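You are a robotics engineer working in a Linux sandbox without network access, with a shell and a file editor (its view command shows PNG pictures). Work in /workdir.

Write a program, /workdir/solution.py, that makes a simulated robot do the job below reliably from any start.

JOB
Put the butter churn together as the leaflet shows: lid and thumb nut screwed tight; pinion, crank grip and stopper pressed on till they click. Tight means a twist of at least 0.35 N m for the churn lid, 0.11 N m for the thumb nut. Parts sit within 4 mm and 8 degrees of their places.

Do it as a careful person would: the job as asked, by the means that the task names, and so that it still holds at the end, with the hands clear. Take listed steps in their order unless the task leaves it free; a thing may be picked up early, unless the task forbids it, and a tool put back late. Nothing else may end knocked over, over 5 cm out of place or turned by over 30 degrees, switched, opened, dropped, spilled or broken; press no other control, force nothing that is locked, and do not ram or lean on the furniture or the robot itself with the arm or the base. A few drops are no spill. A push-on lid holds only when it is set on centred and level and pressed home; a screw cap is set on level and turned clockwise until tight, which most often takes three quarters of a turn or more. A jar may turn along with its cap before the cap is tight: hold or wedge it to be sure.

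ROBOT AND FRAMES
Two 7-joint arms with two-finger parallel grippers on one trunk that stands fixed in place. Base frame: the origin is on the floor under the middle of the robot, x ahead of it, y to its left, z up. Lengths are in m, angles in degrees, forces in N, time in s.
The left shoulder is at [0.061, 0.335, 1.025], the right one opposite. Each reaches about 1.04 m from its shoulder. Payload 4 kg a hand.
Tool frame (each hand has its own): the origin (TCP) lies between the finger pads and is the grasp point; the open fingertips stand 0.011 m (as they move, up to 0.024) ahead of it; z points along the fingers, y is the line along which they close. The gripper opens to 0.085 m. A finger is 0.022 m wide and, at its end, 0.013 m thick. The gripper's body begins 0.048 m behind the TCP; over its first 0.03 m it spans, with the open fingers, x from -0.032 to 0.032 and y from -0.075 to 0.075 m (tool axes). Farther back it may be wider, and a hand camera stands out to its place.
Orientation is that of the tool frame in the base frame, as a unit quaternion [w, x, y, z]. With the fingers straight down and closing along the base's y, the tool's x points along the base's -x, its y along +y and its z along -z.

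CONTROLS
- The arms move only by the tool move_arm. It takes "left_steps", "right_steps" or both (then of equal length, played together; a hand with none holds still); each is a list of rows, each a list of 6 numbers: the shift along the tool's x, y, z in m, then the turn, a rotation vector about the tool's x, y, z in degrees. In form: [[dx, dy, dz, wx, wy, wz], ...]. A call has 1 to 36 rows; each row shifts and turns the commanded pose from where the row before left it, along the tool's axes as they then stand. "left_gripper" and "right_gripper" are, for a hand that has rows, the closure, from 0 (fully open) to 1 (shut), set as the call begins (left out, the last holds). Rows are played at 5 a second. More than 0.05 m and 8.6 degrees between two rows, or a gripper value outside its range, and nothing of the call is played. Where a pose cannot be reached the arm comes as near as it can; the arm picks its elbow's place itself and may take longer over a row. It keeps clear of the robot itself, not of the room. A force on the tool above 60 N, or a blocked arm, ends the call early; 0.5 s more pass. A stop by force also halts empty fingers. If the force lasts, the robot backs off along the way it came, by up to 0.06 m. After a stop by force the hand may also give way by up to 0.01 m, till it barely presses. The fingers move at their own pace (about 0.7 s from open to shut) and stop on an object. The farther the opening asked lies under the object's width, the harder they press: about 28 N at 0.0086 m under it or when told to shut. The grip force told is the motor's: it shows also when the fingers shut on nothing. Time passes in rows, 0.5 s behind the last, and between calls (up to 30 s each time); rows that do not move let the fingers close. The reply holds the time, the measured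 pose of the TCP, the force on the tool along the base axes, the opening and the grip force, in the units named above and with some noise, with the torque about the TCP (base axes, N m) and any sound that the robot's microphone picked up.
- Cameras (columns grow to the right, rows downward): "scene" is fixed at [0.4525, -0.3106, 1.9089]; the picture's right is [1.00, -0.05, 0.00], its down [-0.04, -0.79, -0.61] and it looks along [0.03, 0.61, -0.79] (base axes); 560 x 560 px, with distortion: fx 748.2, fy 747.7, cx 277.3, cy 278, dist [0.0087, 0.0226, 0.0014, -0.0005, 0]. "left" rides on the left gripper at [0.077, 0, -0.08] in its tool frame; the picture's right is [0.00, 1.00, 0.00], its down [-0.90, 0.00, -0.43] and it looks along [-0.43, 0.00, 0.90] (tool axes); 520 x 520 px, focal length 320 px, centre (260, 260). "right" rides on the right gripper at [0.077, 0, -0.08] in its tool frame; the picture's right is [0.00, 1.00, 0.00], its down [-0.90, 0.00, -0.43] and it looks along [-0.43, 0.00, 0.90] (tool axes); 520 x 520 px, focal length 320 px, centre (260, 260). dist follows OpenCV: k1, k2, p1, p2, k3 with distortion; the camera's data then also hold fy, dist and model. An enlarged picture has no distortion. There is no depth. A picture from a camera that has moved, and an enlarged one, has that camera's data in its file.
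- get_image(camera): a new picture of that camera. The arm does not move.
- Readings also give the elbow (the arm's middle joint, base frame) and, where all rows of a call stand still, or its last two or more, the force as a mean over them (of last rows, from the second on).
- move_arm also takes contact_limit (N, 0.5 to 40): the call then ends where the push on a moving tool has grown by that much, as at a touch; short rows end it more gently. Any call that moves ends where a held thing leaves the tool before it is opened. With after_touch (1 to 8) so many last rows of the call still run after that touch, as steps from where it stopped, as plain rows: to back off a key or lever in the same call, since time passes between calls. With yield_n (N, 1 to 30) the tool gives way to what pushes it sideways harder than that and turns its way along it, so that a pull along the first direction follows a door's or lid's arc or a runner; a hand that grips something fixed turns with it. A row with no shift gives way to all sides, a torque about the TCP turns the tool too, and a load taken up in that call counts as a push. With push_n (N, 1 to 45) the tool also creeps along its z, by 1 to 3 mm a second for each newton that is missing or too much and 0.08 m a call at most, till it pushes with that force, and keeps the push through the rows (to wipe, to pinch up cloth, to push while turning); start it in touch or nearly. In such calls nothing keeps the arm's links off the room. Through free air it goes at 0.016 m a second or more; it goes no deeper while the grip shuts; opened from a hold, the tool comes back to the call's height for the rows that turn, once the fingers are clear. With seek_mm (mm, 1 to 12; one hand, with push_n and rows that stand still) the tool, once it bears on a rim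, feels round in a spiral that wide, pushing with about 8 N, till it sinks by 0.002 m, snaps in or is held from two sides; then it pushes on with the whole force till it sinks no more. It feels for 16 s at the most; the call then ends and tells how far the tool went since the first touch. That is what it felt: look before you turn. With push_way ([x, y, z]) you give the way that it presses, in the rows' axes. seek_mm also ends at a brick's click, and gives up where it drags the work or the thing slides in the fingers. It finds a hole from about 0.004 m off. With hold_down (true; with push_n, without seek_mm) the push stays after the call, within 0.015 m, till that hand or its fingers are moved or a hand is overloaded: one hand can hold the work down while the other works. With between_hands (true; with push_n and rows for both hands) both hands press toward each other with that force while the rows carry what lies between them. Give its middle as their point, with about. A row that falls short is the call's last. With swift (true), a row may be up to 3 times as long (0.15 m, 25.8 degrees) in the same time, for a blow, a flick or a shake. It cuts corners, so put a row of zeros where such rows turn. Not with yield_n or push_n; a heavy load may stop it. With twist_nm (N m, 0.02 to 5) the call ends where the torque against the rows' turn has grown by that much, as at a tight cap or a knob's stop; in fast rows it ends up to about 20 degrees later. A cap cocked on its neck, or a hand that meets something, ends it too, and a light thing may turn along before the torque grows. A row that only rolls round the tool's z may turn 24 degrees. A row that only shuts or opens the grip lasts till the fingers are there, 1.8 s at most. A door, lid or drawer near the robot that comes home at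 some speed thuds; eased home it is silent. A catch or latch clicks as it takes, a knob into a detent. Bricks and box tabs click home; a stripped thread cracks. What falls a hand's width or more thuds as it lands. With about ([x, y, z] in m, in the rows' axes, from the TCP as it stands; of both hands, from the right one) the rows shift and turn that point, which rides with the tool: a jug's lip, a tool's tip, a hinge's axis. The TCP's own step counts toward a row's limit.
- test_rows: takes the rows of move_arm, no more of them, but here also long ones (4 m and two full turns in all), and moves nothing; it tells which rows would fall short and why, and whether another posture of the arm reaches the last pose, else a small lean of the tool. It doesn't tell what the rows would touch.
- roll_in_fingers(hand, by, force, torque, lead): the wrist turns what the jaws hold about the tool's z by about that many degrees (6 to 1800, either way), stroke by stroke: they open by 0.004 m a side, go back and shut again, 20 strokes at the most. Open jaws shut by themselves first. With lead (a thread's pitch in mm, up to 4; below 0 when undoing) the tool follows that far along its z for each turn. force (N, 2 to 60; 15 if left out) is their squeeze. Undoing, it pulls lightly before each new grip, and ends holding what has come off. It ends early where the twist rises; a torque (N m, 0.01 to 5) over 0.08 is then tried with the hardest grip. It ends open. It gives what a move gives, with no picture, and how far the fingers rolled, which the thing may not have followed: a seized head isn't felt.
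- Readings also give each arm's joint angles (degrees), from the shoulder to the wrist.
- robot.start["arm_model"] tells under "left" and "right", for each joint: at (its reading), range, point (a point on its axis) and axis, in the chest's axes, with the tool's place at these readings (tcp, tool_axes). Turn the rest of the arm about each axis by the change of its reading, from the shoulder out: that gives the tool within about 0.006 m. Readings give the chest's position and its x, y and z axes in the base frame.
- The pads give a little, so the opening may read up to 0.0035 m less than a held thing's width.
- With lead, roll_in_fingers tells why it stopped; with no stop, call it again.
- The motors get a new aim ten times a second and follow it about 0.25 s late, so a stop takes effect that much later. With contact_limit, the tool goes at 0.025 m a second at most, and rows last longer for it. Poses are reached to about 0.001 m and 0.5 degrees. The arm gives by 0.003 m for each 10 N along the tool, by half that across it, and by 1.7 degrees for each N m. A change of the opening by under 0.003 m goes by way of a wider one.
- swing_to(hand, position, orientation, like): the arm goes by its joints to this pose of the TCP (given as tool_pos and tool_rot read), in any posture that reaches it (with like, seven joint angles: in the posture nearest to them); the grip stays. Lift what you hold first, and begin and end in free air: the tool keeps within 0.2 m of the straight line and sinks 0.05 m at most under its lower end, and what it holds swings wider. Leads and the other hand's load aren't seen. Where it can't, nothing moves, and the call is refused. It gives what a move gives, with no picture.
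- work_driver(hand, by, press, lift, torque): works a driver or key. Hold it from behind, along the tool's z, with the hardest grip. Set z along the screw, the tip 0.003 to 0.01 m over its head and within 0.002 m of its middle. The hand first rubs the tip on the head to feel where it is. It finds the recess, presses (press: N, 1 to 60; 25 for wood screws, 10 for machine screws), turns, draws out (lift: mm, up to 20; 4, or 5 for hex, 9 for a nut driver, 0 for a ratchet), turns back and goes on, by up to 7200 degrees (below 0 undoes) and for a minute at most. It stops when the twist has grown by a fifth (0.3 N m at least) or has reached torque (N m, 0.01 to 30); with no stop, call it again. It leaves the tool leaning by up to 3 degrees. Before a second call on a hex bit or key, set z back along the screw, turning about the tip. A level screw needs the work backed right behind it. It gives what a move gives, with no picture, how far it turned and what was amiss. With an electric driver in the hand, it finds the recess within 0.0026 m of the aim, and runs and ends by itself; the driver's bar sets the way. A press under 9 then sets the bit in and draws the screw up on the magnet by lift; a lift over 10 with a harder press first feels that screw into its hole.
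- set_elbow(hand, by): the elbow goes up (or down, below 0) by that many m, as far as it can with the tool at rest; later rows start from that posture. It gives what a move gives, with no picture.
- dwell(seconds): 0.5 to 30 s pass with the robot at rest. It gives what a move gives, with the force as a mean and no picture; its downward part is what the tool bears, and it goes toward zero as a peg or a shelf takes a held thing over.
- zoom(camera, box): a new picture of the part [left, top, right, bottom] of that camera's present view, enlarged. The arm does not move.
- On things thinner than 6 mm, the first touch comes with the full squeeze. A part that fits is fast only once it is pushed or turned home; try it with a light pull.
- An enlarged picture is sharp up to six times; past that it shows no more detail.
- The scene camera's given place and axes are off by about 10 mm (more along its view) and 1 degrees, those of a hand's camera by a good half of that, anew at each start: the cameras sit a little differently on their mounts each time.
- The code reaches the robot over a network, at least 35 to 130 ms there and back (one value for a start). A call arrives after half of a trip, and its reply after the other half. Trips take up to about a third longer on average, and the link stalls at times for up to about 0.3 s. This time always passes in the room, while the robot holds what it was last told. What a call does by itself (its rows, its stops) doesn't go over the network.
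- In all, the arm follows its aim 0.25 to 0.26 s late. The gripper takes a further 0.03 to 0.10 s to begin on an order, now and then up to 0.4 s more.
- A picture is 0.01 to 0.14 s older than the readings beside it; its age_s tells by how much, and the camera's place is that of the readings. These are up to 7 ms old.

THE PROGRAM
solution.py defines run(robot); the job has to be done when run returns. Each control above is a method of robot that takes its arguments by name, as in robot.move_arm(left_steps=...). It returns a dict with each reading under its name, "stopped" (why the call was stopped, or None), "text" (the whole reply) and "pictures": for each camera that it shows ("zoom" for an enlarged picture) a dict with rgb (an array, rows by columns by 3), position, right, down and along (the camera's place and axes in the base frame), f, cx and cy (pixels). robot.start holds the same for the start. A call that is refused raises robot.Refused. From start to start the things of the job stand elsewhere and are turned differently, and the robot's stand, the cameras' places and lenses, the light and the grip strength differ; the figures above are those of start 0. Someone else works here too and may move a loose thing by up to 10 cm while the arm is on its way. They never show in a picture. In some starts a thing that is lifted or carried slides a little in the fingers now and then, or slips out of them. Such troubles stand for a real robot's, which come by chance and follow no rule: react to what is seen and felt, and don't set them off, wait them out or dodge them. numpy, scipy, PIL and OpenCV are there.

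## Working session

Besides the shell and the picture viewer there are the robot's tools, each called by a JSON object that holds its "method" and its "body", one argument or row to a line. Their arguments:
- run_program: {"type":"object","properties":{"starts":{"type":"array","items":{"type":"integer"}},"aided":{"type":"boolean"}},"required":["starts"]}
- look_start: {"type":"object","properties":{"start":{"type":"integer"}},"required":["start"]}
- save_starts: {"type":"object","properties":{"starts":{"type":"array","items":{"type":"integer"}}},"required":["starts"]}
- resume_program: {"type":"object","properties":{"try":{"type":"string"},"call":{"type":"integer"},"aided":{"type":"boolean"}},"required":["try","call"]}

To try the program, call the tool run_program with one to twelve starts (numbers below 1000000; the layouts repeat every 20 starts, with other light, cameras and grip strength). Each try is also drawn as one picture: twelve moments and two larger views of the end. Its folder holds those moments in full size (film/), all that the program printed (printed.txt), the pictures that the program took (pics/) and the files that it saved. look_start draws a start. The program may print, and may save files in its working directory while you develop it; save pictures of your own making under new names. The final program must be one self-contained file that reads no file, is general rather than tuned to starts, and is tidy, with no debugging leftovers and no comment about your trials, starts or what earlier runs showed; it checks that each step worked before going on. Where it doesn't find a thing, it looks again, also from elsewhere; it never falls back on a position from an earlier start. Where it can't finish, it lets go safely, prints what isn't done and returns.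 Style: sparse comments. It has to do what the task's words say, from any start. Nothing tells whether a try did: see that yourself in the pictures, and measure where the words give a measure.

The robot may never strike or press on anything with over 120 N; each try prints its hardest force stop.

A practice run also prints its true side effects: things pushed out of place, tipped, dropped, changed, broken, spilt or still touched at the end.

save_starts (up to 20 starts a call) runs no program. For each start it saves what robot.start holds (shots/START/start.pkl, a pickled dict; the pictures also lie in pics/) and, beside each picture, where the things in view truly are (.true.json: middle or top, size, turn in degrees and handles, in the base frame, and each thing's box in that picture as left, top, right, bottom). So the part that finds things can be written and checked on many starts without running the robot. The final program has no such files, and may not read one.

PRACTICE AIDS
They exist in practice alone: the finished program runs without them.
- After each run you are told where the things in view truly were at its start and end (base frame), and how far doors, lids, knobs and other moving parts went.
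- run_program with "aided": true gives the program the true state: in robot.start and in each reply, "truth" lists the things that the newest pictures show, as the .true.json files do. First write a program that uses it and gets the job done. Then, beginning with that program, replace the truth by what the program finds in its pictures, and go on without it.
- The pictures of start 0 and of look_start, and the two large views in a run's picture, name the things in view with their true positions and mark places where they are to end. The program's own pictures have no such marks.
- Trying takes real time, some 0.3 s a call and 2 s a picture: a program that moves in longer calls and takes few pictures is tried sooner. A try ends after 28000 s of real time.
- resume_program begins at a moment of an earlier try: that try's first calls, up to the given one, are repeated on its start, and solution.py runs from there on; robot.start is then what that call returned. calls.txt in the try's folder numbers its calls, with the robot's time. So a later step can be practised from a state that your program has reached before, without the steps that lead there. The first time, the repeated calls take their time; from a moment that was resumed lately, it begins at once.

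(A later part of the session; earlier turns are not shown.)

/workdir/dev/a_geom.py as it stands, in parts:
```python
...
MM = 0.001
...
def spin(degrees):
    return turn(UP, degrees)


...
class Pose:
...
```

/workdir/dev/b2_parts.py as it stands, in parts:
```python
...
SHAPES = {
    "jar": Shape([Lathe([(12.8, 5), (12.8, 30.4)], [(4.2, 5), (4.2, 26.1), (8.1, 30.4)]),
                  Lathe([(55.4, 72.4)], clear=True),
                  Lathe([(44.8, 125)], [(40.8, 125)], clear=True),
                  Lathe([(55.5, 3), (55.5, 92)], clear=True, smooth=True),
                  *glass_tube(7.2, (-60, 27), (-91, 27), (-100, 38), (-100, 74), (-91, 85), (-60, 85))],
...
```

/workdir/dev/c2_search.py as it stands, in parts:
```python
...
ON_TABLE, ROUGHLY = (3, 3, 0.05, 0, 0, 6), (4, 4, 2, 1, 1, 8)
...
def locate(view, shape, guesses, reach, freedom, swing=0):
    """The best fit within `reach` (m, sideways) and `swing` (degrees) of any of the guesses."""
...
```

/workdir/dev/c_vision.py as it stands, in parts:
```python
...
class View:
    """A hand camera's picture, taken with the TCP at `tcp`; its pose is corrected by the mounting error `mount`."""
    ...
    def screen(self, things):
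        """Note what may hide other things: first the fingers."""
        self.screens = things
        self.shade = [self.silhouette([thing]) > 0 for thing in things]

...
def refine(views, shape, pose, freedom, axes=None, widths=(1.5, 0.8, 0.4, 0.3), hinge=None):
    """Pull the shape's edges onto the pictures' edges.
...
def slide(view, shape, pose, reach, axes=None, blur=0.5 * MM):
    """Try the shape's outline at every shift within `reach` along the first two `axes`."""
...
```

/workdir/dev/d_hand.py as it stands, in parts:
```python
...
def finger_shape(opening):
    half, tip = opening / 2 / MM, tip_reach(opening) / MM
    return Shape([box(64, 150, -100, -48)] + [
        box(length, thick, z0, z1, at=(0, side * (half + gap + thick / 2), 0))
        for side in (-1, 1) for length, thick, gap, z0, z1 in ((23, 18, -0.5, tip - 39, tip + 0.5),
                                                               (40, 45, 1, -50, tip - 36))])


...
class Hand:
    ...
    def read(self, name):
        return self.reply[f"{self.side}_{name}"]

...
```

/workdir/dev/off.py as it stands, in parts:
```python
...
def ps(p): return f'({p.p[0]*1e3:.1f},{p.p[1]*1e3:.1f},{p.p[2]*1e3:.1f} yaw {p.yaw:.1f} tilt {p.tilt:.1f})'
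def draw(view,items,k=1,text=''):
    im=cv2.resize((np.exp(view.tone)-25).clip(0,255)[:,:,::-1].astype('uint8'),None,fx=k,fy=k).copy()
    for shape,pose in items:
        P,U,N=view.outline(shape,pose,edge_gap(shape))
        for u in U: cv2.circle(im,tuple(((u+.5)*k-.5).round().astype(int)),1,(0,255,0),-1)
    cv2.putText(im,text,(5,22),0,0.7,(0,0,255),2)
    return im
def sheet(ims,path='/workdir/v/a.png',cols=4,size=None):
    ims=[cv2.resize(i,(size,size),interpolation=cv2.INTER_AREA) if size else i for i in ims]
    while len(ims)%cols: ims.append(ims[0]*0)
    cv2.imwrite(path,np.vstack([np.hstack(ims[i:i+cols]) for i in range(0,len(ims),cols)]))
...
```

View /workdir/runs/065_start223/film.png

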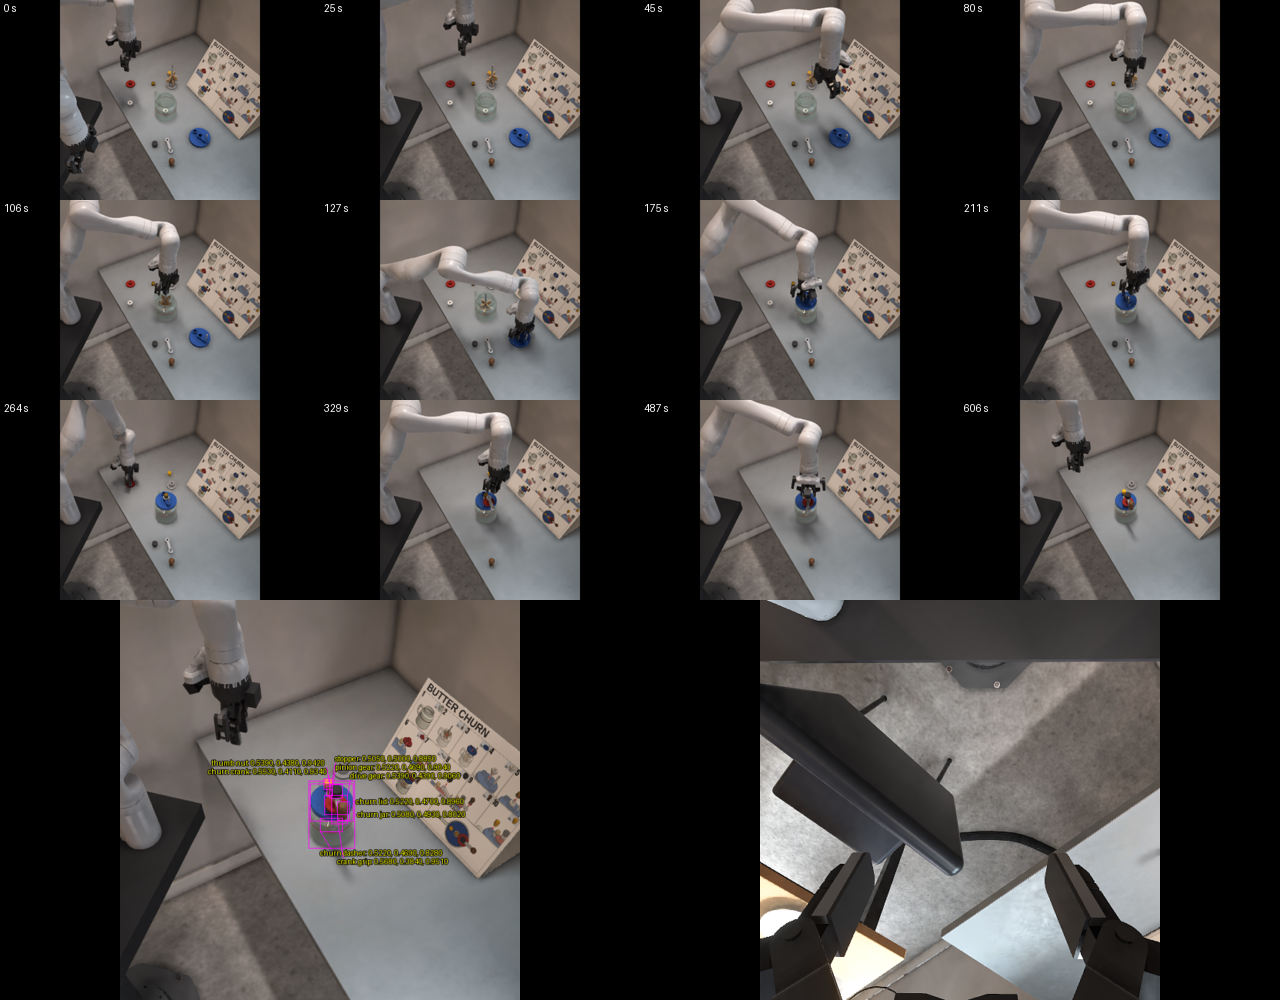

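```bash
cd /workdir; ls runs/065_start223 runs/065_start223/film; cat runs/065_start223/printed.txt; head -c 1500 runs/065_start223/calls.txt
```

```text
runs/065_start223:
calls.txt
film
film.png
pics
printed.txt
solution.py

runs/065_start223/film:
00_0s.png
01_25s.png
02_45s.png
03_80s.png
04_106s.png
05_127s.png
06_175s.png
07_211s.png
08_264s.png
09_329s.png
10_487s.png
11_606s.png
The churn is put together.
1 2.2 s move_arm
2 4.1 s move_arm
3 4.2 s zoom
4 4.3 s zoom
5 7.4 s zoom
6 10.3 s zoom
7 11.6 s zoom
8 13.3 s zoom
9 15.1 s zoom
10 18.6 s zoom
11 19.8 s zoom
12 21.6 s zoom
13 23.6 s zoom
14 24.9 s zoom
15 26.6 s zoom
16 28.0 s zoom
17 29.7 s zoom
18 30.5 s zoom
19 35.0 s move_arm
20 35.0 s zoom
21 35.2 s zoom
22 36.6 s zoom
23 38.2 s zoom
24 38.2 s zoom
25 38.3 s zoom
26 44.9 s move_arm
27 44.9 s zoom
28 45.1 s zoom
29 45.1 s zoom
30 45.2 s zoom
31 45.2 s zoom
32 48.2 s move_arm
33 48.3 s zoom
34 48.4 s zoom
35 48.5 s zoom
36 48.5 s zoom
37 48.6 s zoom
38 48.7 s zoom
39 48.8 s zoom
40 48.8 s zoom
41 48.9 s zoom
42 48.9 s zoom
43 49.1 s zoom
44 49.2 s zoom
45 49.2 s zoom
46 49.3 s zoom
47 49.3 s zoom
48 49.4 s zoom
49 49.4 s zoom
50 49.5 s zoom
51 55.9 s move_arm
52 55.9 s zoom
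53 56.0 s zoom
54 60.3 s move_arm
55 60.4 s zoom
56 60.4 s zoom
57 64.8 s move_arm
58 64.8 s zoom
59 64.9 s zoom
60 64.9 s zoom
61 67.9 s move_arm
62 68.0 s zoom
63 68.0 s zoom
64 72.0 s move_arm
65 72.0 s zoom
66 72.1 s zoom
67 72.2 s zoom
68 79.9 s move_arm
69 80.9 s move_arm
70 80.9 s zoom
71 85.3 s move_arm
72 86.3 s move_arm
73 86.3 s zoom
74 88.5 s move_arm
75 91.1 s move_arm
76 92.2 s move_arm
77 93.8 s move_arm
78 93.8 s zoom
79 97.4 s move_arm
80 98.4 s move_arm
81 98.4 s zoom
82 98.7 s zoom
83 100.2 s move_arm
84 100.3 s zoom
85 105.7 s move_arm
86 108.6 s move_arm
87 110.1 s move_arm
88 111.7 s move_arm
89 112.8 s move_arm
90 114.6 s move_arm
91 114.6 s zoom
92 119.9 s move_arm
93 120.0 s z
```

{"method": "run_program", "body": {
  "starts": [228,229,230,231,232,233,234]
}}

```text
start 228: the program ran to its end; ended at 631 s after 281 calls; force stops 0; side effects: none; picture: runs/066_start228/film.png
truly, at the start (base frame, m): churn jar middle [0.551, 0.511, 0.802], turned -21.0 degrees; churn dasher middle [0.444, 0.679, 0.829], turned 41.0 degrees; shaft bush middle [0.344, 0.449, 0.75], turned 15.0 degrees; drive gear middle [0.309, 0.644, 0.752], turned 23.0 degrees; churn crank middle [0.485, 0.312, 0.756], turned -21.0 degrees; churn lid middle [0.678, 0.367, 0.782], turned 3.0 degrees; pinion gear middle [0.404, 0.586, 0.75], turned 19.0 degrees; thumb nut middle [0.585, 0.275, 0.751], turned 50.0 degrees; crank grip middle [0.783, 0.302, 0.762], turned 41.0 degrees; stopper middle [0.334, 0.731, 0.754], turned 74.0 degrees; dasher block middle [0.444, 0.679, 0.754], turned 41.0 degrees; churn leaflet middle [0.666, 0.752, 0.873], turned -57.0 degrees
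truly, at the end (base frame, m): churn jar middle [0.557, 0.512, 0.802], turned -28.0 degrees; churn dasher middle [0.58, 0.499, 0.828], turned 12.0 degrees; shaft bush middle [0.58, 0.499, 0.883], turned 14.0 degrees; drive gear middle [0.61, 0.479, 0.906], turned -13.0 degrees; churn crank middle [0.636, 0.463, 0.934], turned -34.0 degrees; churn lid middle [0.58, 0.499, 0.896], turned -33.0 degrees; pinion gear middle [0.58, 0.499, 0.904], turned 2.0 degrees; thumb nut middle [0.611, 0.48, 0.942], turned -46.0 degrees; crank grip middle [0.661, 0.446, 0.951], turned 47.0 degrees; stopper middle [0.552, 0.518, 0.885], turned 22.0 degrees; dasher block middle [0.444, 0.679, 0.754], turned 41.0 degrees
The churn is put together.

start 229: the program ran to its end; ended at 637 s after 287 calls; force stops 0; side effects: none; picture: runs/066_start229/film.png
truly, at the start (base frame, m): churn jar middle [0.566, 0.522, 0.802], turned -57.0 degrees; churn dasher middle [0.426, 0.667, 0.829], turned 71.0 degrees; shaft bush middle [0.413, 0.554, 0.75], turned 51.0 degrees; drive gear middle [0.271, 0.625, 0.752], turned 43.0 degrees; churn crank middle [0.475, 0.358, 0.756], turned -34.0 degrees; churn lid middle [0.694, 0.343, 0.782], turned -5.0 degrees; pinion gear middle [0.416, 0.497, 0.75], turned 29.0 degrees; thumb nut middle [0.587, 0.222, 0.751], turned 35.0 degrees; crank grip middle [0.823, 0.304, 0.762], turned 22.0 degrees; stopper middle [0.39, 0.785, 0.754], turned 9.0 degrees; dasher block middle [0.426, 0.667, 0.754], turned 71.0 degrees; churn leaflet middle [0.719, 0.768, 0.873], turned -30.0 degrees
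truly, at the end (base frame, m): churn jar middle [0.567, 0.519, 0.802], turned -60.0 degrees; churn dasher middle [0.58, 0.496, 0.828], turned 51.0 degrees; shaft bush middle [0.581, 0.496, 0.883], turned 25.0 degrees; drive gear middle [0.598, 0.465, 0.906], turned -10.0 degrees; churn crank middle [0.613, 0.438, 0.934], turned -61.0 degrees; churn lid middle [0.58, 0.496, 0.896], turned -61.0 degrees; pinion gear middle [0.58, 0.496, 0.904], turned 5.0 degrees; thumb nut middle [0.598, 0.464, 0.942], turned -62.0 degrees; crank grip middle [0.628, 0.411, 0.951], turned 29.0 degrees; stopper middle [0.564, 0.525, 0.885], turned -62.0 degrees; dasher block middle [0.426, 0.667, 0.754], turned 71.0 degrees
The churn is put together.

start 230: the program ran to its end; ended at 679 s after 331 calls; force stops 0; side effects: none; picture: runs/066_start230/film.png
truly, at the start (base frame, m): churn jar middle [0.562, 0.515, 0.802], turned -22.0 degrees; churn dasher middle [0.382, 0.588, 0.829], turned 64.0 degrees; shaft bush middle [0.425, 0.47, 0.75], turned 60.0 degrees; drive gear middle [0.287, 0.715, 0.752], turned 40.0 degrees; churn crank middle [0.471, 0.373, 0.756], turned -35.0 degrees; churn lid middle [0.687, 0.361, 0.782], turned -20.0 degrees; pinion gear middle [0.312, 0.634, 0.75], turned 38.0 degrees; thumb nut middle [0.654, 0.244, 0.751], turned 68.0 degrees; crank grip middle [0.618, 0.206, 0.762], turned 23.0 degrees; stopper middle [0.479, 0.684, 0.754], turned 15.0 degrees; dasher block middle [0.382, 0.588, 0.754], turned 64.0 degrees; churn leaflet middle [0.679, 0.695, 0.873], turned -46.0 degrees
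truly, at the end (base frame, m): churn jar middle [0.563, 0.517, 0.802], turned -24.0 degrees; churn dasher middle [0.587, 0.506, 0.828], turned 35.0 degrees; shaft bush middle [0.587, 0.506, 0.883], turned 46.0 degrees; drive gear middle [0.62, 0.493, 0.906], turned -4.0 degrees; churn crank middle [0.649, 0.48, 0.934], turned -23.0 degrees; churn lid middle [0.587, 0.506, 0.896], turned -23.0 degrees; pinion gear middle [0.587, 0.506, 0.904], turned -17.0 degrees; thumb nut middle [0.621, 0.492, 0.942], turned 16.0 degrees; crank grip middle [0.677, 0.468, 0.951], turned 51.0 degrees; stopper middle [0.556, 0.519, 0.885], turned -8.0 degrees; dasher block middle [0.382, 0.588, 0.754], turned 64.0 degrees
The churn is put together.

start 231: the program ran to its end; ended at 623 s after 278 calls; force stops 0; side effects: none; picture: runs/066_start231/film.png
truly, at the start (base frame, m): churn jar middle [0.579, 0.514, 0.802], turned -38.0 degrees; churn dasher middle [0.437, 0.593, 0.829], turned 42.0 degrees; shaft bush middle [0.459, 0.49, 0.75], turned 18.0 degrees; drive gear middle [0.32, 0.637, 0.752], turned 66.0 degrees; churn crank middle [0.465, 0.374, 0.756], turned -42.0 degrees; churn lid middle [0.707, 0.355, 0.782], turned 3.0 degrees; pinion gear middle [0.307, 0.545, 0.75], turned 66.0 degrees; thumb nut middle [0.621, 0.277, 0.751], turned 54.0 degrees; crank grip middle [0.589, 0.205, 0.762], turned 70.0 degrees; stopper middle [0.372, 0.57, 0.754], turned 41.0 degrees; dasher block middle [0.437, 0.593, 0.754], turned 42.0 degrees; churn leaflet middle [0.743, 0.652, 0.873], turned -56.0 degrees
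truly, at the end (base frame, m): churn jar middle [0.582, 0.516, 0.802], turned -43.0 degrees; churn dasher middle [0.601, 0.498, 0.828], turned 26.0 degrees; shaft bush middle [0.601, 0.498, 0.883], turned -8.0 degrees; drive gear middle [0.636, 0.495, 0.906], turned 29.0 degrees; churn crank middle [0.667, 0.491, 0.934], turned -6.0 degrees; churn lid middle [0.601, 0.498, 0.896], turned -6.0 degrees; pinion gear middle [0.601, 0.498, 0.904], turned 67.0 degrees; thumb nut middle [0.637, 0.495, 0.942], turned -40.0 degrees; crank grip middle [0.697, 0.488, 0.951], turned 93.0 degrees; stopper middle [0.567, 0.501, 0.885], turned 36.0 degrees; dasher block middle [0.437, 0.593, 0.754], turned 42.0 degrees
The churn is put together.

start 232: the program ran to its end; ended at 685 s after 313 calls; force stops 0; side effects: none; picture: runs/066_start232/film.png
truly, at the start (base frame, m): churn jar middle [0.483, 0.508, 0.802], turned -36.0 degrees; churn dasher middle [0.451, 0.698, 0.829], turned 68.0 degrees; shaft bush middle [0.349, 0.447, 0.75], turned 69.0 degrees; drive gear middle [0.242, 0.561, 0.752], turned 51.0 degrees; churn crank middle [0.562, 0.341, 0.756], turned -55.0 degrees; churn lid middle [0.698, 0.417, 0.782], turned -35.0 degrees; pinion gear middle [0.309, 0.531, 0.75], turned 9.0 degrees; thumb nut middle [0.642, 0.264, 0.751], turned 31.0 degrees; crank grip middle [0.636, 0.187, 0.762], turned 42.0 degrees; stopper middle [0.369, 0.611, 0.754], turned 44.0 degrees; dasher block middle [0.451, 0.698, 0.754], turned 68.0 degrees; churn leaflet middle [0.674, 0.758, 0.873], turned -50.0 degrees
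truly, at the end (base frame, m): churn jar middle [0.486, 0.505, 0.802], turned -41.0 degrees; churn dasher middle [0.507, 0.488, 0.828], turned 44.0 degrees; shaft bush middle [0.507, 0.488, 0.883], turned 66.0 degrees; drive gear middle [0.534, 0.465, 0.906], turned 13.0 degrees; churn crank middle [0.556, 0.444, 0.934], turned -42.0 degrees; churn lid middle [0.507, 0.488, 0.896], turned -42.0 degrees; pinion gear middle [0.507, 0.488, 0.904], turned -22.0 degrees; thumb nut middle [0.533, 0.464, 0.942], turned -71.0 degrees; crank grip middle [0.579, 0.423, 0.951], turned 59.0 degrees; stopper middle [0.481, 0.511, 0.885], turned 3.0 degrees
The churn is put together.

start 233: the program ran to its end; ended at 597 s after 286 calls; force stops 0; side effects: none; picture: runs/066_start233/film.png
truly, at the start (base frame, m): churn jar middle [0.535, 0.504, 0.802], turned -31.0 degrees; churn dasher middle [0.431, 0.663, 0.829], turned 17.0 degrees; shaft bush middle [0.362, 0.416, 0.75], turned 52.0 degrees; drive gear middle [0.361, 0.601, 0.752], turned 43.0 degrees; churn crank middle [0.446, 0.369, 0.756], turned -50.0 degrees; churn lid middle [0.68, 0.384, 0.782], turned -36.0 degrees; pinion gear middle [0.329, 0.521, 0.75], turned 37.0 degrees; thumb nut middle [0.603, 0.23, 0.751], turned 82.0 degrees; crank grip middle [0.783, 0.247, 0.762], turned 18.0 degrees; stopper middle [0.305, 0.657, 0.754], turned 62.0 degrees; dasher block middle [0.431, 0.663, 0.754], turned 17.0 degrees
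truly, at the end (base frame, m): churn jar middle [0.535, 0.504, 0.802], turned -34.0 degrees; churn dasher middle [0.557, 0.489, 0.828], turned -5.0 degrees; shaft bush middle [0.557, 0.489, 0.883], turned 39.0 degrees; drive gear middle [0.587, 0.47, 0.906], turned 10.0 degrees; churn crank middle [0.612, 0.452, 0.934], turned -35.0 degrees; churn lid middle [0.557, 0.489, 0.896], turned -34.0 degrees; pinion gear middle [0.557, 0.489, 0.904], turned 12.0 degrees; thumb nut middle [0.587, 0.469, 0.942], turned -17.0 degrees; crank grip middle [0.638, 0.435, 0.951], turned 36.0 degrees; stopper middle [0.529, 0.508, 0.885], turned 19.0 degrees; dasher block middle [0.431, 0.663, 0.754], turned 17.0 degrees
The churn is put together.

start 234: the program ran to its end; ended at 599 s after 290 calls; force stops 0; side effects: none; picture: runs/066_start234/film.png
truly, at the start (base frame, m): churn jar middle [0.538, 0.544, 0.802], turned -23.0 degrees; churn dasher middle [0.403, 0.639, 0.829], turned 50.0 degrees; shaft bush middle [0.389, 0.528, 0.75], turned 39.0 degrees; drive gear middle [0.281, 0.589, 0.752], turned 37.0 degrees; churn crank middle [0.481, 0.319, 0.756], turned -32.0 degrees; churn lid middle [0.691, 0.356, 0.782], turned -23.0 degrees; pinion gear middle [0.432, 0.481, 0.75], turned 23.0 degrees; thumb nut middle [0.562, 0.294, 0.751], turned 55.0 degrees; crank grip middle [0.78, 0.287, 0.762], turned 18.0 degrees; stopper middle [0.285, 0.668, 0.754], turned 50.0 degrees; dasher block middle [0.403, 0.639, 0.754], turned 50.0 degrees; churn leaflet middle [0.8, 0.599, 0.873], turned -37.0 degrees
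truly, at the end (base frame, m): churn jar middle [0.539, 0.543, 0.802], turned -25.0 degrees; churn dasher middle [0.563, 0.531, 0.828], turned 34.0 degrees; shaft bush middle [0.563, 0.532, 0.883], turned 34.0 degrees; drive gear middle [0.595, 0.516, 0.906], turned 8.0 degrees; churn crank middle [0.622, 0.502, 0.934], turned -27.0 degrees; churn lid middle [0.563, 0.532, 0.896], turned -26.0 degrees; pinion gear middle [0.563, 0.531, 0.904], turned 19.0 degrees; thumb nut middle [0.595, 0.516, 0.942], turned -49.0 degrees; crank grip middle [0.65, 0.488, 0.951], turned 32.0 degrees; stopper middle [0.532, 0.547, 0.885], turned 5.0 degrees; dasher block middle [0.403, 0.638, 0.754], turned 50.0 degrees
The churn is put together.
```

```bash
cd /workdir; mkdir -p keep; cp -r runs/066_start231 keep/; for d in runs/065_* runs/066_*; do [ $d != runs/066_start231 ] && rm -rf $d/pics; done; ls runs/066_start231/pics | grep png | tr '\n' ' '; echo; sed -n 55,150p runs/066_start231/calls.txt | tr '\n' ';'; cat runs/066_start231/pics/$(ls runs/066_start231/pics | grep json | sed -n 60p)
```

```text
000_left.png 000_right.png 000_scene.png 003_zoom.png 004_zoom.png 005_zoom.png 007_zoom.png 008_zoom.png 009_zoom.png 011_zoom.png 012_zoom.png 013_zoom.png 015_zoom.png 016_zoom.png 017_zoom.png 019_zoom.png 020_zoom.png 021_zoom.png 022_zoom.png 025_zoom.png 026_zoom.png 027_zoom.png 029_zoom.png 030_zoom.png 031_zoom.png 035_zoom.png 036_zoom.png 039_zoom.png 040_zoom.png 041_zoom.png 043_zoom.png 044_zoom.png 045_zoom.png 049_zoom.png 050_zoom.png 051_zoom.png 054_zoom.png 055_zoom.png 056_zoom.png 060_zoom.png 063_zoom.png 069_zoom.png 072_zoom.png 073_zoom.png 075_zoom.png 085_zoom.png 089_zoom.png 095_zoom.png 099_zoom.png 100_zoom.png 101_zoom.png 103_zoom.png 141_zoom.png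 143_zoom.png 149_zoom.png 151_zoom.png 152_zoom.png 154_zoom.png 155_zoom.png 163_zoom.png 165_zoom.png 171_zoom.png 174_zoom.png 175_zoom.png 177_zoom.png 183_zoom.png 185_zoom.png 191_zoom.png 193_zoom.png 194_zoom.png 196_zoom.png 204_zoom.png 206_zoom.png 212_zoom.png 215_zoom.png 216_zoom.png 218_zoom.png 226_zoom.png 228_zoom.png 233_zoom.png 236_zoom.png 237_zoom.png 239_zoom.png 263_zoom.png 266_zoom.png 267_zoom.png 269_zoom.png 270_zoom.png 279_zoom.png 280_zoom.png 282_zoom.png 288_zoom.png 290_zoom.png 292_zoom.png 293_zoom.png 295_zoom.png 300_zoom.png 302_zoom.png 307_zoom.png 310_zoom.png 311_zoom.png 313_zoom.png 318_zoom.png 
55 85.9 s move_arm;56 86.0 s zoom;57 89.7 s move_arm;58 89.8 s zoom;59 90.2 s zoom;60 91.8 s move_arm;61 92.0 s zoom;62 97.5 s move_arm;63 100.1 s move_arm;64 101.7 s move_arm;65 103.3 s move_arm;66 104.5 s move_arm;67 106.3 s move_arm;68 107.3 s move_arm;69 107.4 s zoom;70 117.0 s move_arm;71 117.8 s move_arm;72 118.0 s zoom;73 120.9 s move_arm;74 123.5 s move_arm;75 124.8 s move_arm;76 126.4 s move_arm;77 126.5 s zoom;78 130.4 s move_arm;79 131.4 s move_arm;80 131.5 s zoom;81 131.7 s zoom;82 132.4 s zoom;83 134.3 s move_arm;84 134.4 s zoom;85 136.0 s move_arm;86 139.8 s move_arm;87 141.4 s move_arm;88 145.2 s move_arm;89 146.8 s move_arm;90 147.9 s move_arm;91 149.5 s move_arm;92 155.7 s move_arm;93 156.6 s set_elbow;94 158.2 s move_arm;95 161.3 s move_arm;96 162.5 s move_arm;97 170.1 s move_arm;98 171.7 s move_arm;99 172.7 s move_arm;100 174.3 s move_arm;101 180.6 s move_arm;102 181.4 s set_elbow;103 183.1 s move_arm;104 186.1 s move_arm;105 187.5 s move_arm;106 192.7 s move_arm;107 194.5 s move_arm;108 196.4 s move_arm;109 198.2 s move_arm;110 200.0 s move_arm;111 201.6 s move_arm;112 202.7 s move_arm;113 210.1 s move_arm;114 211.2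 s set_elbow;115 211.3 s zoom;116 217.9 s move_arm;117 218.0 s zoom;118 219.9 s move_arm;119 222.7 s move_arm;120 223.9 s move_arm;121 225.5 s move_arm;122 225.6 s zoom;123 229.5 s move_arm;124 229.6 s zoom;125 230.1 s zoom;126 231.8 s move_arm;127 231.9 s zoom;128 232.0 s zoom;129 234.3 s move_arm;130 237.6 s move_arm;131 239.2 s move_arm;132 240.8 s move_arm;133 241.8 s move_arm;134 243.6 s move_arm;135 243.7 s zoom;136 247.6 s move_arm;137 247.8 s zoom;138 249.7 s move_arm;139 252.5 s move_arm;140 253.7 s move_arm;141 255.4 s move_arm;142 255.5 s zoom;143 261.1 s move_arm;144 262.2 s move_arm;145 262.3 s zoom;146 262.6 s zoom;147 264.5 s move_arm;148 264.6 s zoom;149 266.9 s move_arm;150 269.2 s move_arm;{"position": [0.5099, 0.5318, 1.0399], "right": [0.3748, 0.9271, -0.0004], "down": [0.7779, -0.3143, 0.5441], "along": [0.5043, -0.2043, -0.839], "f": 1364.1, "cx": 247.2, "cy": 311.1, "age_s": 0.022}
```

View /workdir/runs/066_start231/film.png

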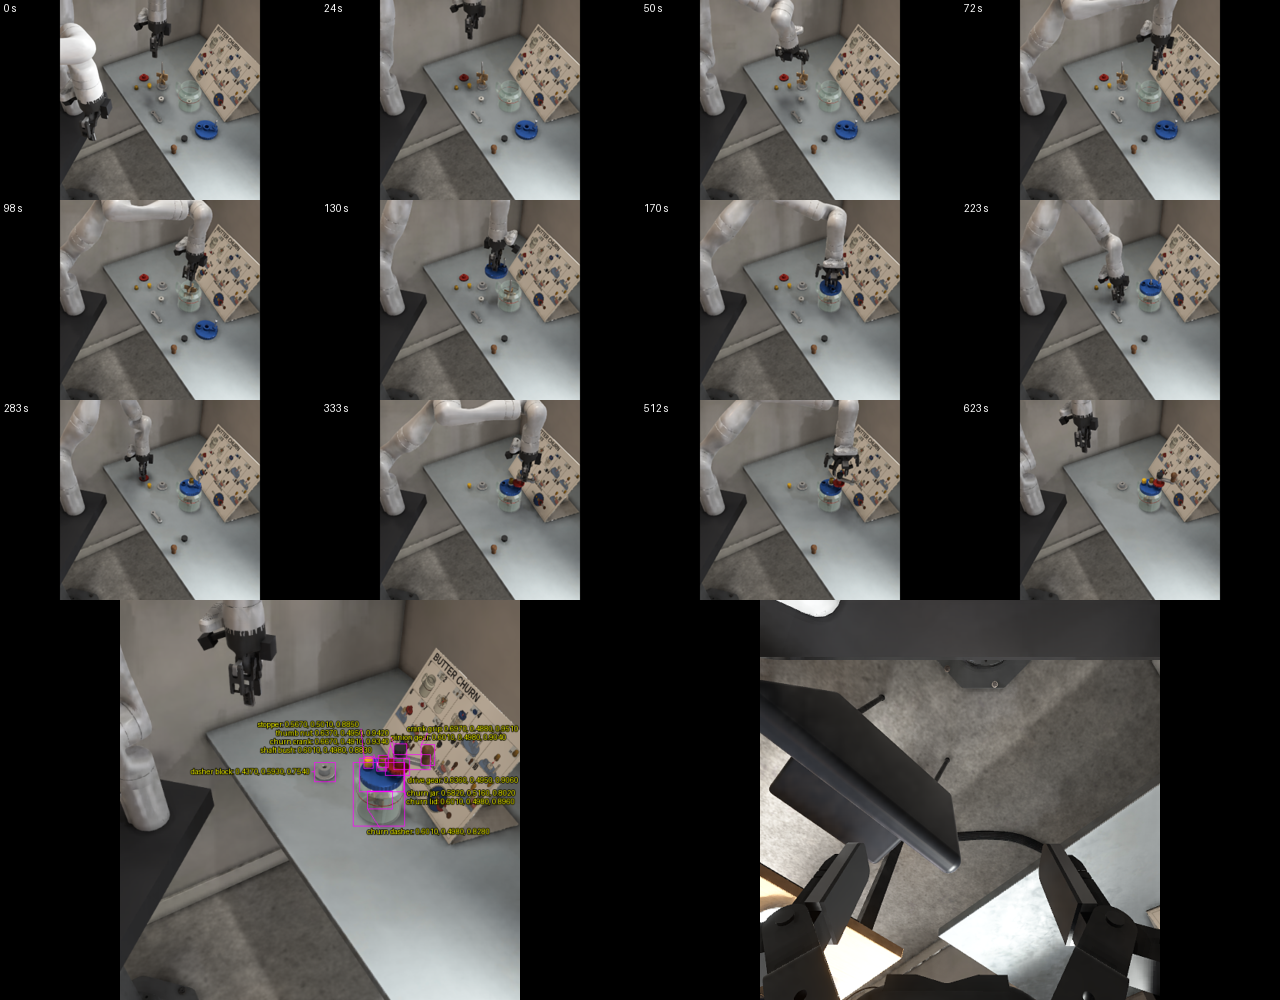

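```bash
cd /workdir; cat dev/off.py | head -60; python3 - <<'E'
import cv2, numpy as np
ims=[cv2.imread(f'runs/066_start231/pics/{n:03d}_zoom.png') for n in (60,72,99,141)]
print([i.shape for i in ims])
cv2.imwrite('v/a.png',np.vstack([np.hstack(ims[:2]),np.hstack(ims[2:])]))
E
```

```text
import pickle,sys,time,os,glob,json
for f in ['a_geom','b_shapes','b2_parts','c_vision','c2_search','d_hand','f_bench','g_job']:
    if os.path.exists(f'/workdir/dev/{f}.py'): exec(compile(open(f'/workdir/dev/{f}.py').read(),f,'exec'))
np.set_printoptions(precision=4, suppress=True, linewidth=160)
NAMES={'stopper':'stopper','drive gear':'gear','pinion gear':'pinion','shaft bush':'bush','churn jar':'jar','churn crank':'crank','thumb nut':'nut','crank grip':'grip','churn lid':'lid','churn dasher':'dasher','dasher block':'block'}
def ps(p): return f'({p.p[0]*1e3:.1f},{p.p[1]*1e3:.1f},{p.p[2]*1e3:.1f} yaw {p.yaw:.1f} tilt {p.tilt:.1f})'
def draw(view,items,k=1,text=''):
    im=cv2.resize((np.exp(view.tone)-25).clip(0,255)[:,:,::-1].astype('uint8'),None,fx=k,fy=k).copy()
    for shape,pose in items:
        P,U,N=view.outline(shape,pose,edge_gap(shape))
        for u in U: cv2.circle(im,tuple(((u+.5)*k-.5).round().astype(int)),1,(0,255,0),-1)
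    cv2.putText(im,text,(5,22),0,0.7,(0,0,255),2)
    return im
def sheet(ims,path='/workdir/v/a.png',cols=4,size=None):
    ims=[cv2.resize(i,(size,size),interpolation=cv2.INTER_AREA) if size else i for i in ims]
    while len(ims)%cols: ims.append(ims[0]*0)
    cv2.imwrite(path,np.vstack([np.hstack(ims[i:i+cols]) for i in range(0,len(ims),cols)]))
def truepose(t):
    n=NAMES[t['name']]; R=spin(t['yaw']); p=np.array([*t['centre'][:2],t['foot_top_z'][0]])
    if n=='crank': p-=R[:,0]*.030
    if n=='jar': p+=R[:,0]*.0265
    return Pose(p,R)
class Run:
    def __init__(s,tag):
        s.dir=glob.glob('/workdir/runs/'+tag+'*')[0]; s.S=pickle.load(open(s.dir+'/snap.pkl','rb'))
        files=sorted(glob.glob(s.dir+'/pics/*_zoom.png'),key=lambda f:int(f.split('/')[-1].split('_')[0]))
        ns=[int(l.split()[0]) for l in open(s.dir+'/calls.txt') if l.split()[-1]=='zoom']
        s.P={x['n']:x['tcp'] for x in s.S if 'tcp' in x}
        s.F=dict(zip(ns[::-1],files[::-1]))
        c=glob.glob(s.dir+'/state_cal.json'); s.mount=Pose(*json.load(open(c[0]))['mount']) if c else Pose()
    def fits(s,name):
        last={}
        for x in s.S:
            if x['name']==name and (x['n'] not in last or x['score']>last[x['n']]['score']-0.05): last[x['n']]=x
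        return last
    def view(s,n,opening=None):
        d=json.load(open(s.F[n][:-3]+'json')); d['rgb']=cv2.imread(s.F[n])[:,:,::-1]
        v=View(d,np.zeros(3),s.mount); v=View(d,s.P.get(n,np.array(d['position'])-v.told.p),s.mount); v.n=n
        o=[x['opening'] for x in s.S if x['n']==n]
        v.screen([(finger_shape(opening or (o[0] if o else 0.085)),v.tool)])
        return v
def survey(tag):
    d=glob.glob('/workdir/runs/'+tag+'*')[0]
    return pickle.load(open(d+'/saved.pkl','rb')), pickle.load(open(d+'/mount.pkl','rb'))
def data(tag):
    d=glob.glob('/workdir/runs/'+tag+'*')[0]; D=pickle.load(open(d+'/data.pkl','rb'))
    mount=Pose(*json.load(open(d+'/state_cal.json'))['mount'])
    return D,mount
def dview(p,mount=None):
    v=View({**p,'rgb':cv2.imdecode(p['rgb'],1)},mount); v.tool=v.told@CAMERA.inv(); v.screen([(finger_shape(0.085),v.tool)]); return v
[(520, 520, 3), (520, 520, 3), (520, 520, 3), (520, 520, 3)]
```

View /workdir/v/a.png

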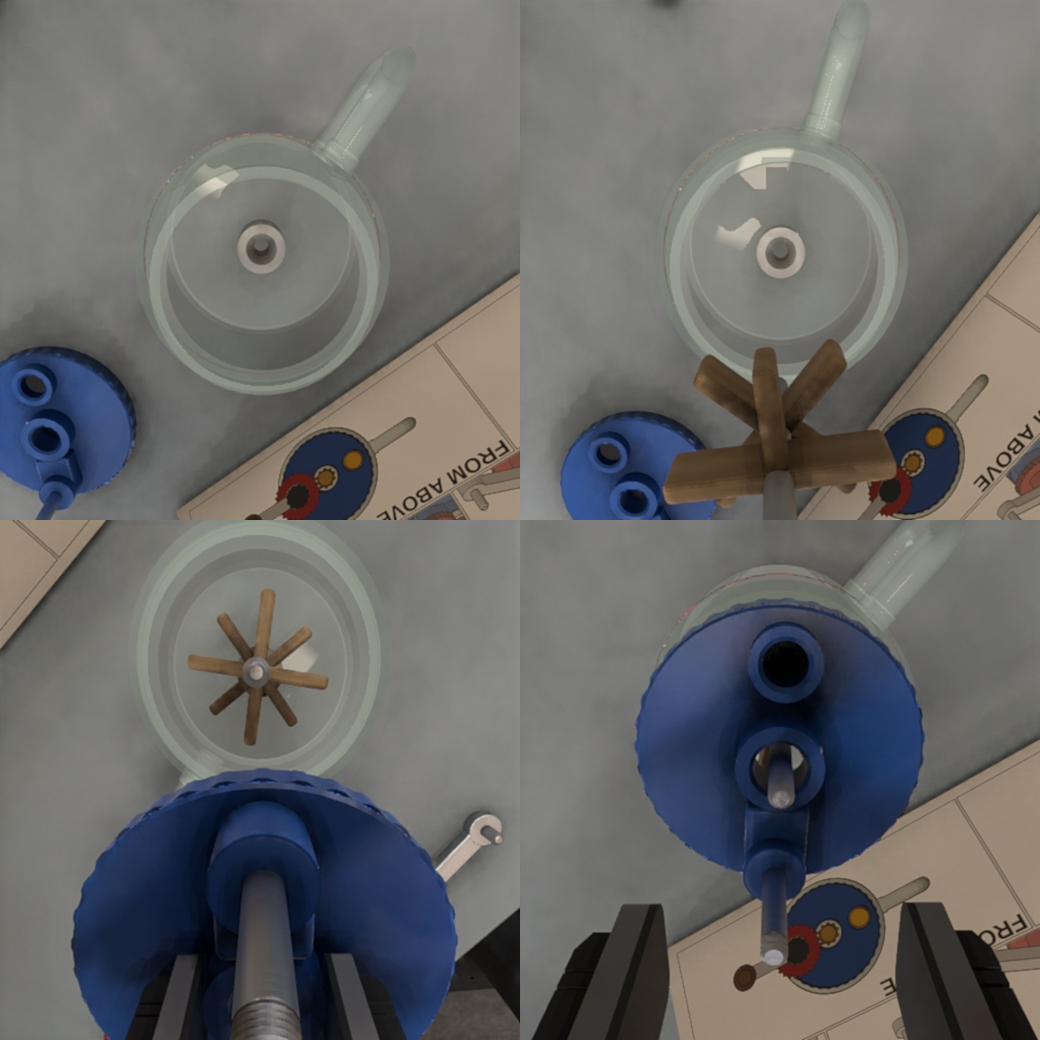

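```bash
cd /workdir; cat > dev/jh1.py <<'E'
exec(open('/workdir/dev/off.py').read())
def load(f,opening=0.085):
    d=json.load(open(f[:-3]+'json')); d['rgb']=cv2.imread(f)[:,:,::-1]
    v=View(d,np.zeros(3),Pose()); v=View(d,np.array(d['position'])-v.told.p,Pose())
    v.screen([(finger_shape(opening),v.tool)]); return v
if __name__=='__main__':
    v=load('keep/066_start231/pics/060_zoom.png')
    true=Pose(np.array([0.579,0.514,0.74])+spin(-38)[:,0]*.0265,spin(-38))
    sh=SHAPES['jar']
    f=locate(v,sh,[true],0.012,(3,3,6,0,0,6),0); print(ps(f.pose),f.score)
    p=f.pose
    for a in range(-80,41,6):
        g=Pose(p.p,spin(a)); r=refine([v],sh,g,ON_TABLE); s=slide(v,sh,g,0.012,blur=0.75*MM)
        print(a,ps(r.pose),round(r.score,3),round(s.score,3))
    f2=locate(v,sh,[Pose(p.p,spin(-5))],0.012,ON_TABLE,180); print(ps(f2.pose),f2.score)
    sheet([draw(v,[(sh,f.pose)]),draw(v,[(sh,f2.pose)])],cols=2)
E
python3 dev/jh1.py
```

```text
(594.6,497.5,744.5 yaw -38.5 tilt 0.0) 0.6155147411171986
-80 (594.6,497.5,744.5 yaw -80.0 tilt 0.0) 0.576 0.471
-74 (594.6,497.5,744.5 yaw -73.3 tilt 0.0) 0.584 0.467
-68 (594.6,497.5,744.5 yaw -68.7 tilt 0.0) 0.575 0.474
-62 (594.6,497.5,744.5 yaw -62.2 tilt 0.0) 0.577 0.476
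-56 (594.6,497.5,744.5 yaw -56.0 tilt 0.0) 0.582 0.479
-50 (594.6,497.5,744.5 yaw -49.9 tilt 0.0) 0.586 0.484
-44 (594.6,497.5,744.5 yaw -43.1 tilt 0.0) 0.597 0.48
-38 (594.6,497.5,744.5 yaw -38.5 tilt 0.0) 0.617 0.503
-32 (594.6,497.5,744.5 yaw -32.3 tilt 0.0) 0.599 0.484
-26 (594.6,497.5,744.5 yaw -26.6 tilt 0.0) 0.596 0.489
-20 (594.6,497.5,744.5 yaw -19.7 tilt 0.0) 0.59 0.49
-14 (594.6,497.5,744.5 yaw -14.3 tilt 0.0) 0.604 0.488
-8 (594.6,497.5,744.5 yaw -7.9 tilt 0.0) 0.607 0.495
-2 (594.6,497.5,744.5 yaw -2.1 tilt 0.0) 0.612 0.5
4 (594.6,497.5,744.5 yaw 4.0 tilt 0.0) 0.612 0.5
10 (594.6,497.5,744.5 yaw 10.0 tilt 0.0) 0.605 0.5
16 (594.6,497.5,744.5 yaw 16.2 tilt 0.0) 0.599 0.491
22 (594.6,497.5,744.5 yaw 21.2 tilt 0.0) 0.587 0.481
28 (594.6,497.5,744.5 yaw 27.7 tilt 0.0) 0.581 0.475
34 (594.6,497.5,744.5 yaw 34.0 tilt 0.0) 0.583 0.477
40 (594.6,497.5,744.5 yaw 40.1 tilt 0.0) 0.578 0.476
(594.6,497.5,744.5 yaw -38.6 tilt 0.0) 0.6177792826908222
```

View /workdir/v/a.png

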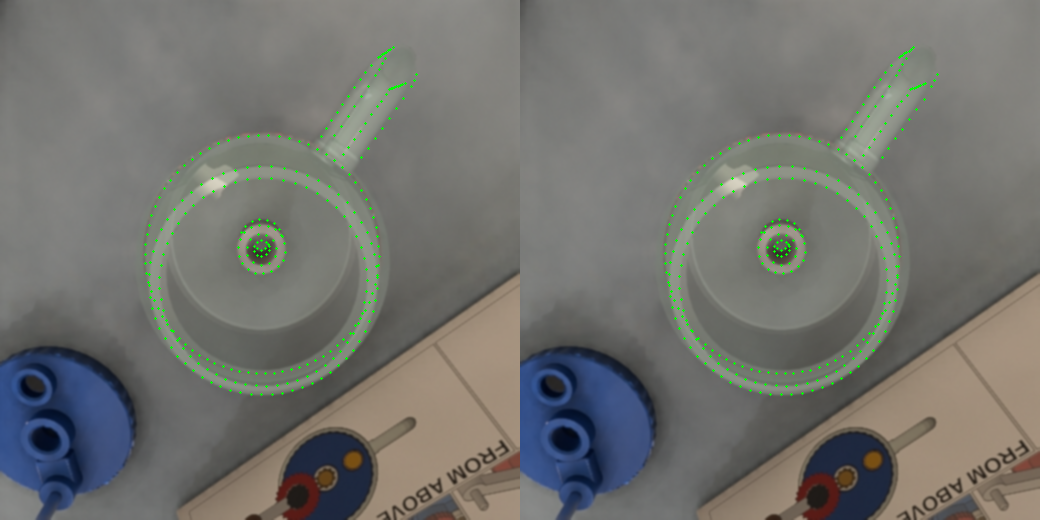

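```bash
cd /workdir; ls shots | wc -l; ls shots/1000 shots/1000/pics; python3 -c "
import json;d=json.load(open('shots/1000/pics/000_left.true.json'));print(str(d)[:700])"; cat dev/z_dev.py | head -90
```

```text
123
shots/1000:
start.pkl
# dev hooks
import sys, pickle, json, time, traceback, functools
np.set_printoptions(precision=4, suppress=True, linewidth=200)
NAMES={'stopper':'stopper','drive gear':'gear','pinion gear':'pinion','shaft bush':'bush','churn jar':'jar','churn crank':'crank','thumb nut':'nut','crank grip':'grip','churn lid':'lid','churn dasher':'dasher','dasher block':'block'}
LOG=open('log.txt','w'); DEPTH=[0]; SPY=[None]; SNAP=[]
def log(*a): print(' '*DEPTH[0]+' '.join(str(x) for x in a),file=LOG,flush=True)
def ps(p): return f'({p.p[0]*1e3:.1f},{p.p[1]*1e3:.1f},{p.p[2]*1e3:.1f} yaw {p.yaw:.1f} tilt {p.tilt:.1f})'
def fmt(v):
    if isinstance(v,Pose): return ps(v)
    if isinstance(v,Fit): return f'Fit{ps(v.pose)} s={v.score:.2f}'
    if isinstance(v,(float,np.floating)): return f'{v:.4f}'
    if isinstance(v,(tuple,list)): return '['+','.join(fmt(x) for x in v[:6])+']'
    if isinstance(v,(str,int,bool,np.bool_,type(None))) or isinstance(v,np.ndarray) and v.size<8: return str(v)
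    return type(v).__name__
def truepose(t):
    n=NAMES[t['name']]; R=spin(t['yaw']); p=np.array([*t['centre'][:2],t['foot_top_z'][0]])
    if n=='crank': p-=R[:,0]*.030
    if n=='jar': p+=R[:,0]*.0265
    return Pose(p,R)
class Spy:
    def __init__(s,r,n=0):
        s.r=r; s.start=r.start; s.last=r.start; s.Refused=r.Refused; s.n=n; s.truth={}; s.upd(r.start); SPY[0]=s
    def upd(s,r):
        for t in r.get('truth') or []: s.truth[t['name']]=t
    def __getattr__(s,k):
        def f(**a):
            s.n+=1
            r=s.last=getattr(s.r,k)(**a); s.upd(r)
            args={x:(len(y) if 'steps' in x else round(y,3) if isinstance(y,float) else y) for x,y in a.items() if x!='push_way'}
            if 'left_tool_pos' in r:
                w,x,y,z=r['left_tool_rot']; p=Pose(r['left_tool_pos'],Rotation.from_quat([x,y,z,w]).as_matrix()@FINGERS_DOWN)
                extra=[l for l in r['text'].split('\n') if not l.startswith(('t:','left_','right_','chest','left joints allow','right joints allow','stops so far','hardest'))]
                log(f"#{s.n} t{r['t']} {k}",str(args).replace("'",'').replace('left_',''),ps(p),'F',r['left_ft_force'],'Tz',r['left_wrist_torque'][2],'w',r['left_opening'],'q7',r['left_joint angles'][6],*(['Q1',r['left_joint angles'][0]] if abs(r['left_joint angles'][0])>80 else []),*(['Q5',r['left_joint angles'][4]] if abs(r['left_joint angles'][4])>90 else []),'el',np.round(r['left_elbow'],2).tolist(),*[e[:400] for e in extra])
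            return r
        return f
def trace(cls,*names):
    for n in names:
        def mk(f,n):
            @functools.wraps(f)
            def g(self,*a,**k):
                log('>',n,*[fmt(x) for x in a if not isinstance(x,View)]); DEPTH[0]+=1
                try: r=f(self,*a,**k)
                except Exception as e: DEPTH[0]-=1; log('!',n,repr(e)); raise
                DEPTH[0]-=1
                if r is not None: log('<',n,fmt(r),('in_hand '+ps(Pose(R=FINGERS_DOWN)@self.in_hand) if n=='check_grip' else ''))
                return r
            return g
        if hasattr(cls,n): setattr(cls,n,mk(getattr(cls,n),n))
_look=Hand.look
def look(self,*a,**k):
    v=_look(self,*a,**k); v.n=SPY[0].n; v.opening=self.opening; return v
Hand.look=look
_refine=refine
def refine(views,shape,pose,*a,**k):
    f=_refine(views,shape,pose,*a,**k)
    name=[n for n in SHAPES if SHAPES[n] is shape]
    for v in views:
        SNAP.append(dict(n=getattr(v,'n',0),name=name[0] if name else '?',guess=(pose.p,pose.R),pose=(f.pose.p,f.pose.R),cam=(v.pose.p,v.pose.R),tcp=v.tool.p,score=f.score,opening=getattr(v,'opening',0),U=[m[0].project(f.pose(m[1])).astype('f2') for m in f.matches if m[0] is v]))
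    return f
def finish(): pickle.dump(SNAP,open('snap.pkl','wb'))
def tr(*names):
    for t in SPY[0].truth.values():
        if NAMES.get(t['name']) in names: log('TRUTH',t['name'],t['centre'],t['yaw'],'tilt',t.get('tilt'),t['foot_top_z'])
_locate=locate
def locate(view,shape,*a,**k):
    f=_locate(view,shape,*a,**k)
    if sys._getframe(1).f_code.co_name not in ('<genexpr>','relocate'): log('locate',([n for n in SHAPES if SHAPES[n] is shape]+['tip'])[0],fmt(f))
    return f
_scan=Bench.scan
def scan(self,*a):
    r=[e for e in _scan(self,*a) if e[0]>0.25]; log('scan',*[f'{n}:{s:.2f}@{p(SHAPES[n].middle)[0]*1e3:.0f},{p(SHAPES[n].middle)[1]*1e3:.0f},t{p.tilt:.0f}#{v.n}' for s,n,p,v in r if s>0.25]); return r
Bench.scan=scan
def after(name,g):
    f=getattr(Job,name)
    def h(self,*a,**k):
        try: return f(self,*a,**k)
        finally: g(self,*a)
    setattr(Job,name,h)
def report(job,*names):
    for n in names:
        if n in job.at: log('AT',n,ps(job.at[n]),'mid',job.middle(n))
        tr(n)
def cal(job):
    json.dump(dict(mount=[job.hand.mount.p.tolist(),job.hand.mount.R.tolist()]),open('state_cal.json','w')); log('table',job.table)
    T={NAMES[k]:truepose(t) for k,t in SPY[0].truth.items() if k in NAMES}
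    log('SURVEY',*[f'{n}:{np.linalg.norm(p.p-T[n].p)*1e3:.1f}'+(f'/{wrap(p.yaw-T[n].yaw):.0f}' if SHAPES[n].period==360 else '') for n,p in job.at.items() if n in T])
after('sight',report); after('search',lambda j,*n: len(n)==1 and report(j,*n)); after('calibrate',cal); after('fasten',lambda j,n: tr(n,'jar',*['crank']*(n in('nut','grip'))))
after('check_grip',lambda j: j.held and log('grip',j.held,f's={j.grip_score:.2f} skew {j.skew:.1f}',ps(Pose(R=FINGERS_DOWN)@j.in_hand),j.well_held()))
trace(Job,'take_off','find_lid','pick','set_on','fasten','put_down','find','search','slide_on','shaft_tip','withdraw','square_crank')
_advance=Job.advancels: cannot access 'shots/1000/pics': No such file or directory
Traceback (most recent call last):
  File "<string>", line 2, in <module>
    import json;d=json.load(open('shots/1000/pics/000_left.true.json'));print(str(d)[:700])
                            ~~~~^^^^^^^^^^^^^^^^^^^^^^^^^^^^^^^^^^^^^^
FileNotFoundError: [Errno 2] No such file or directory: 'shots/1000/pics/000_left.true.json'
```

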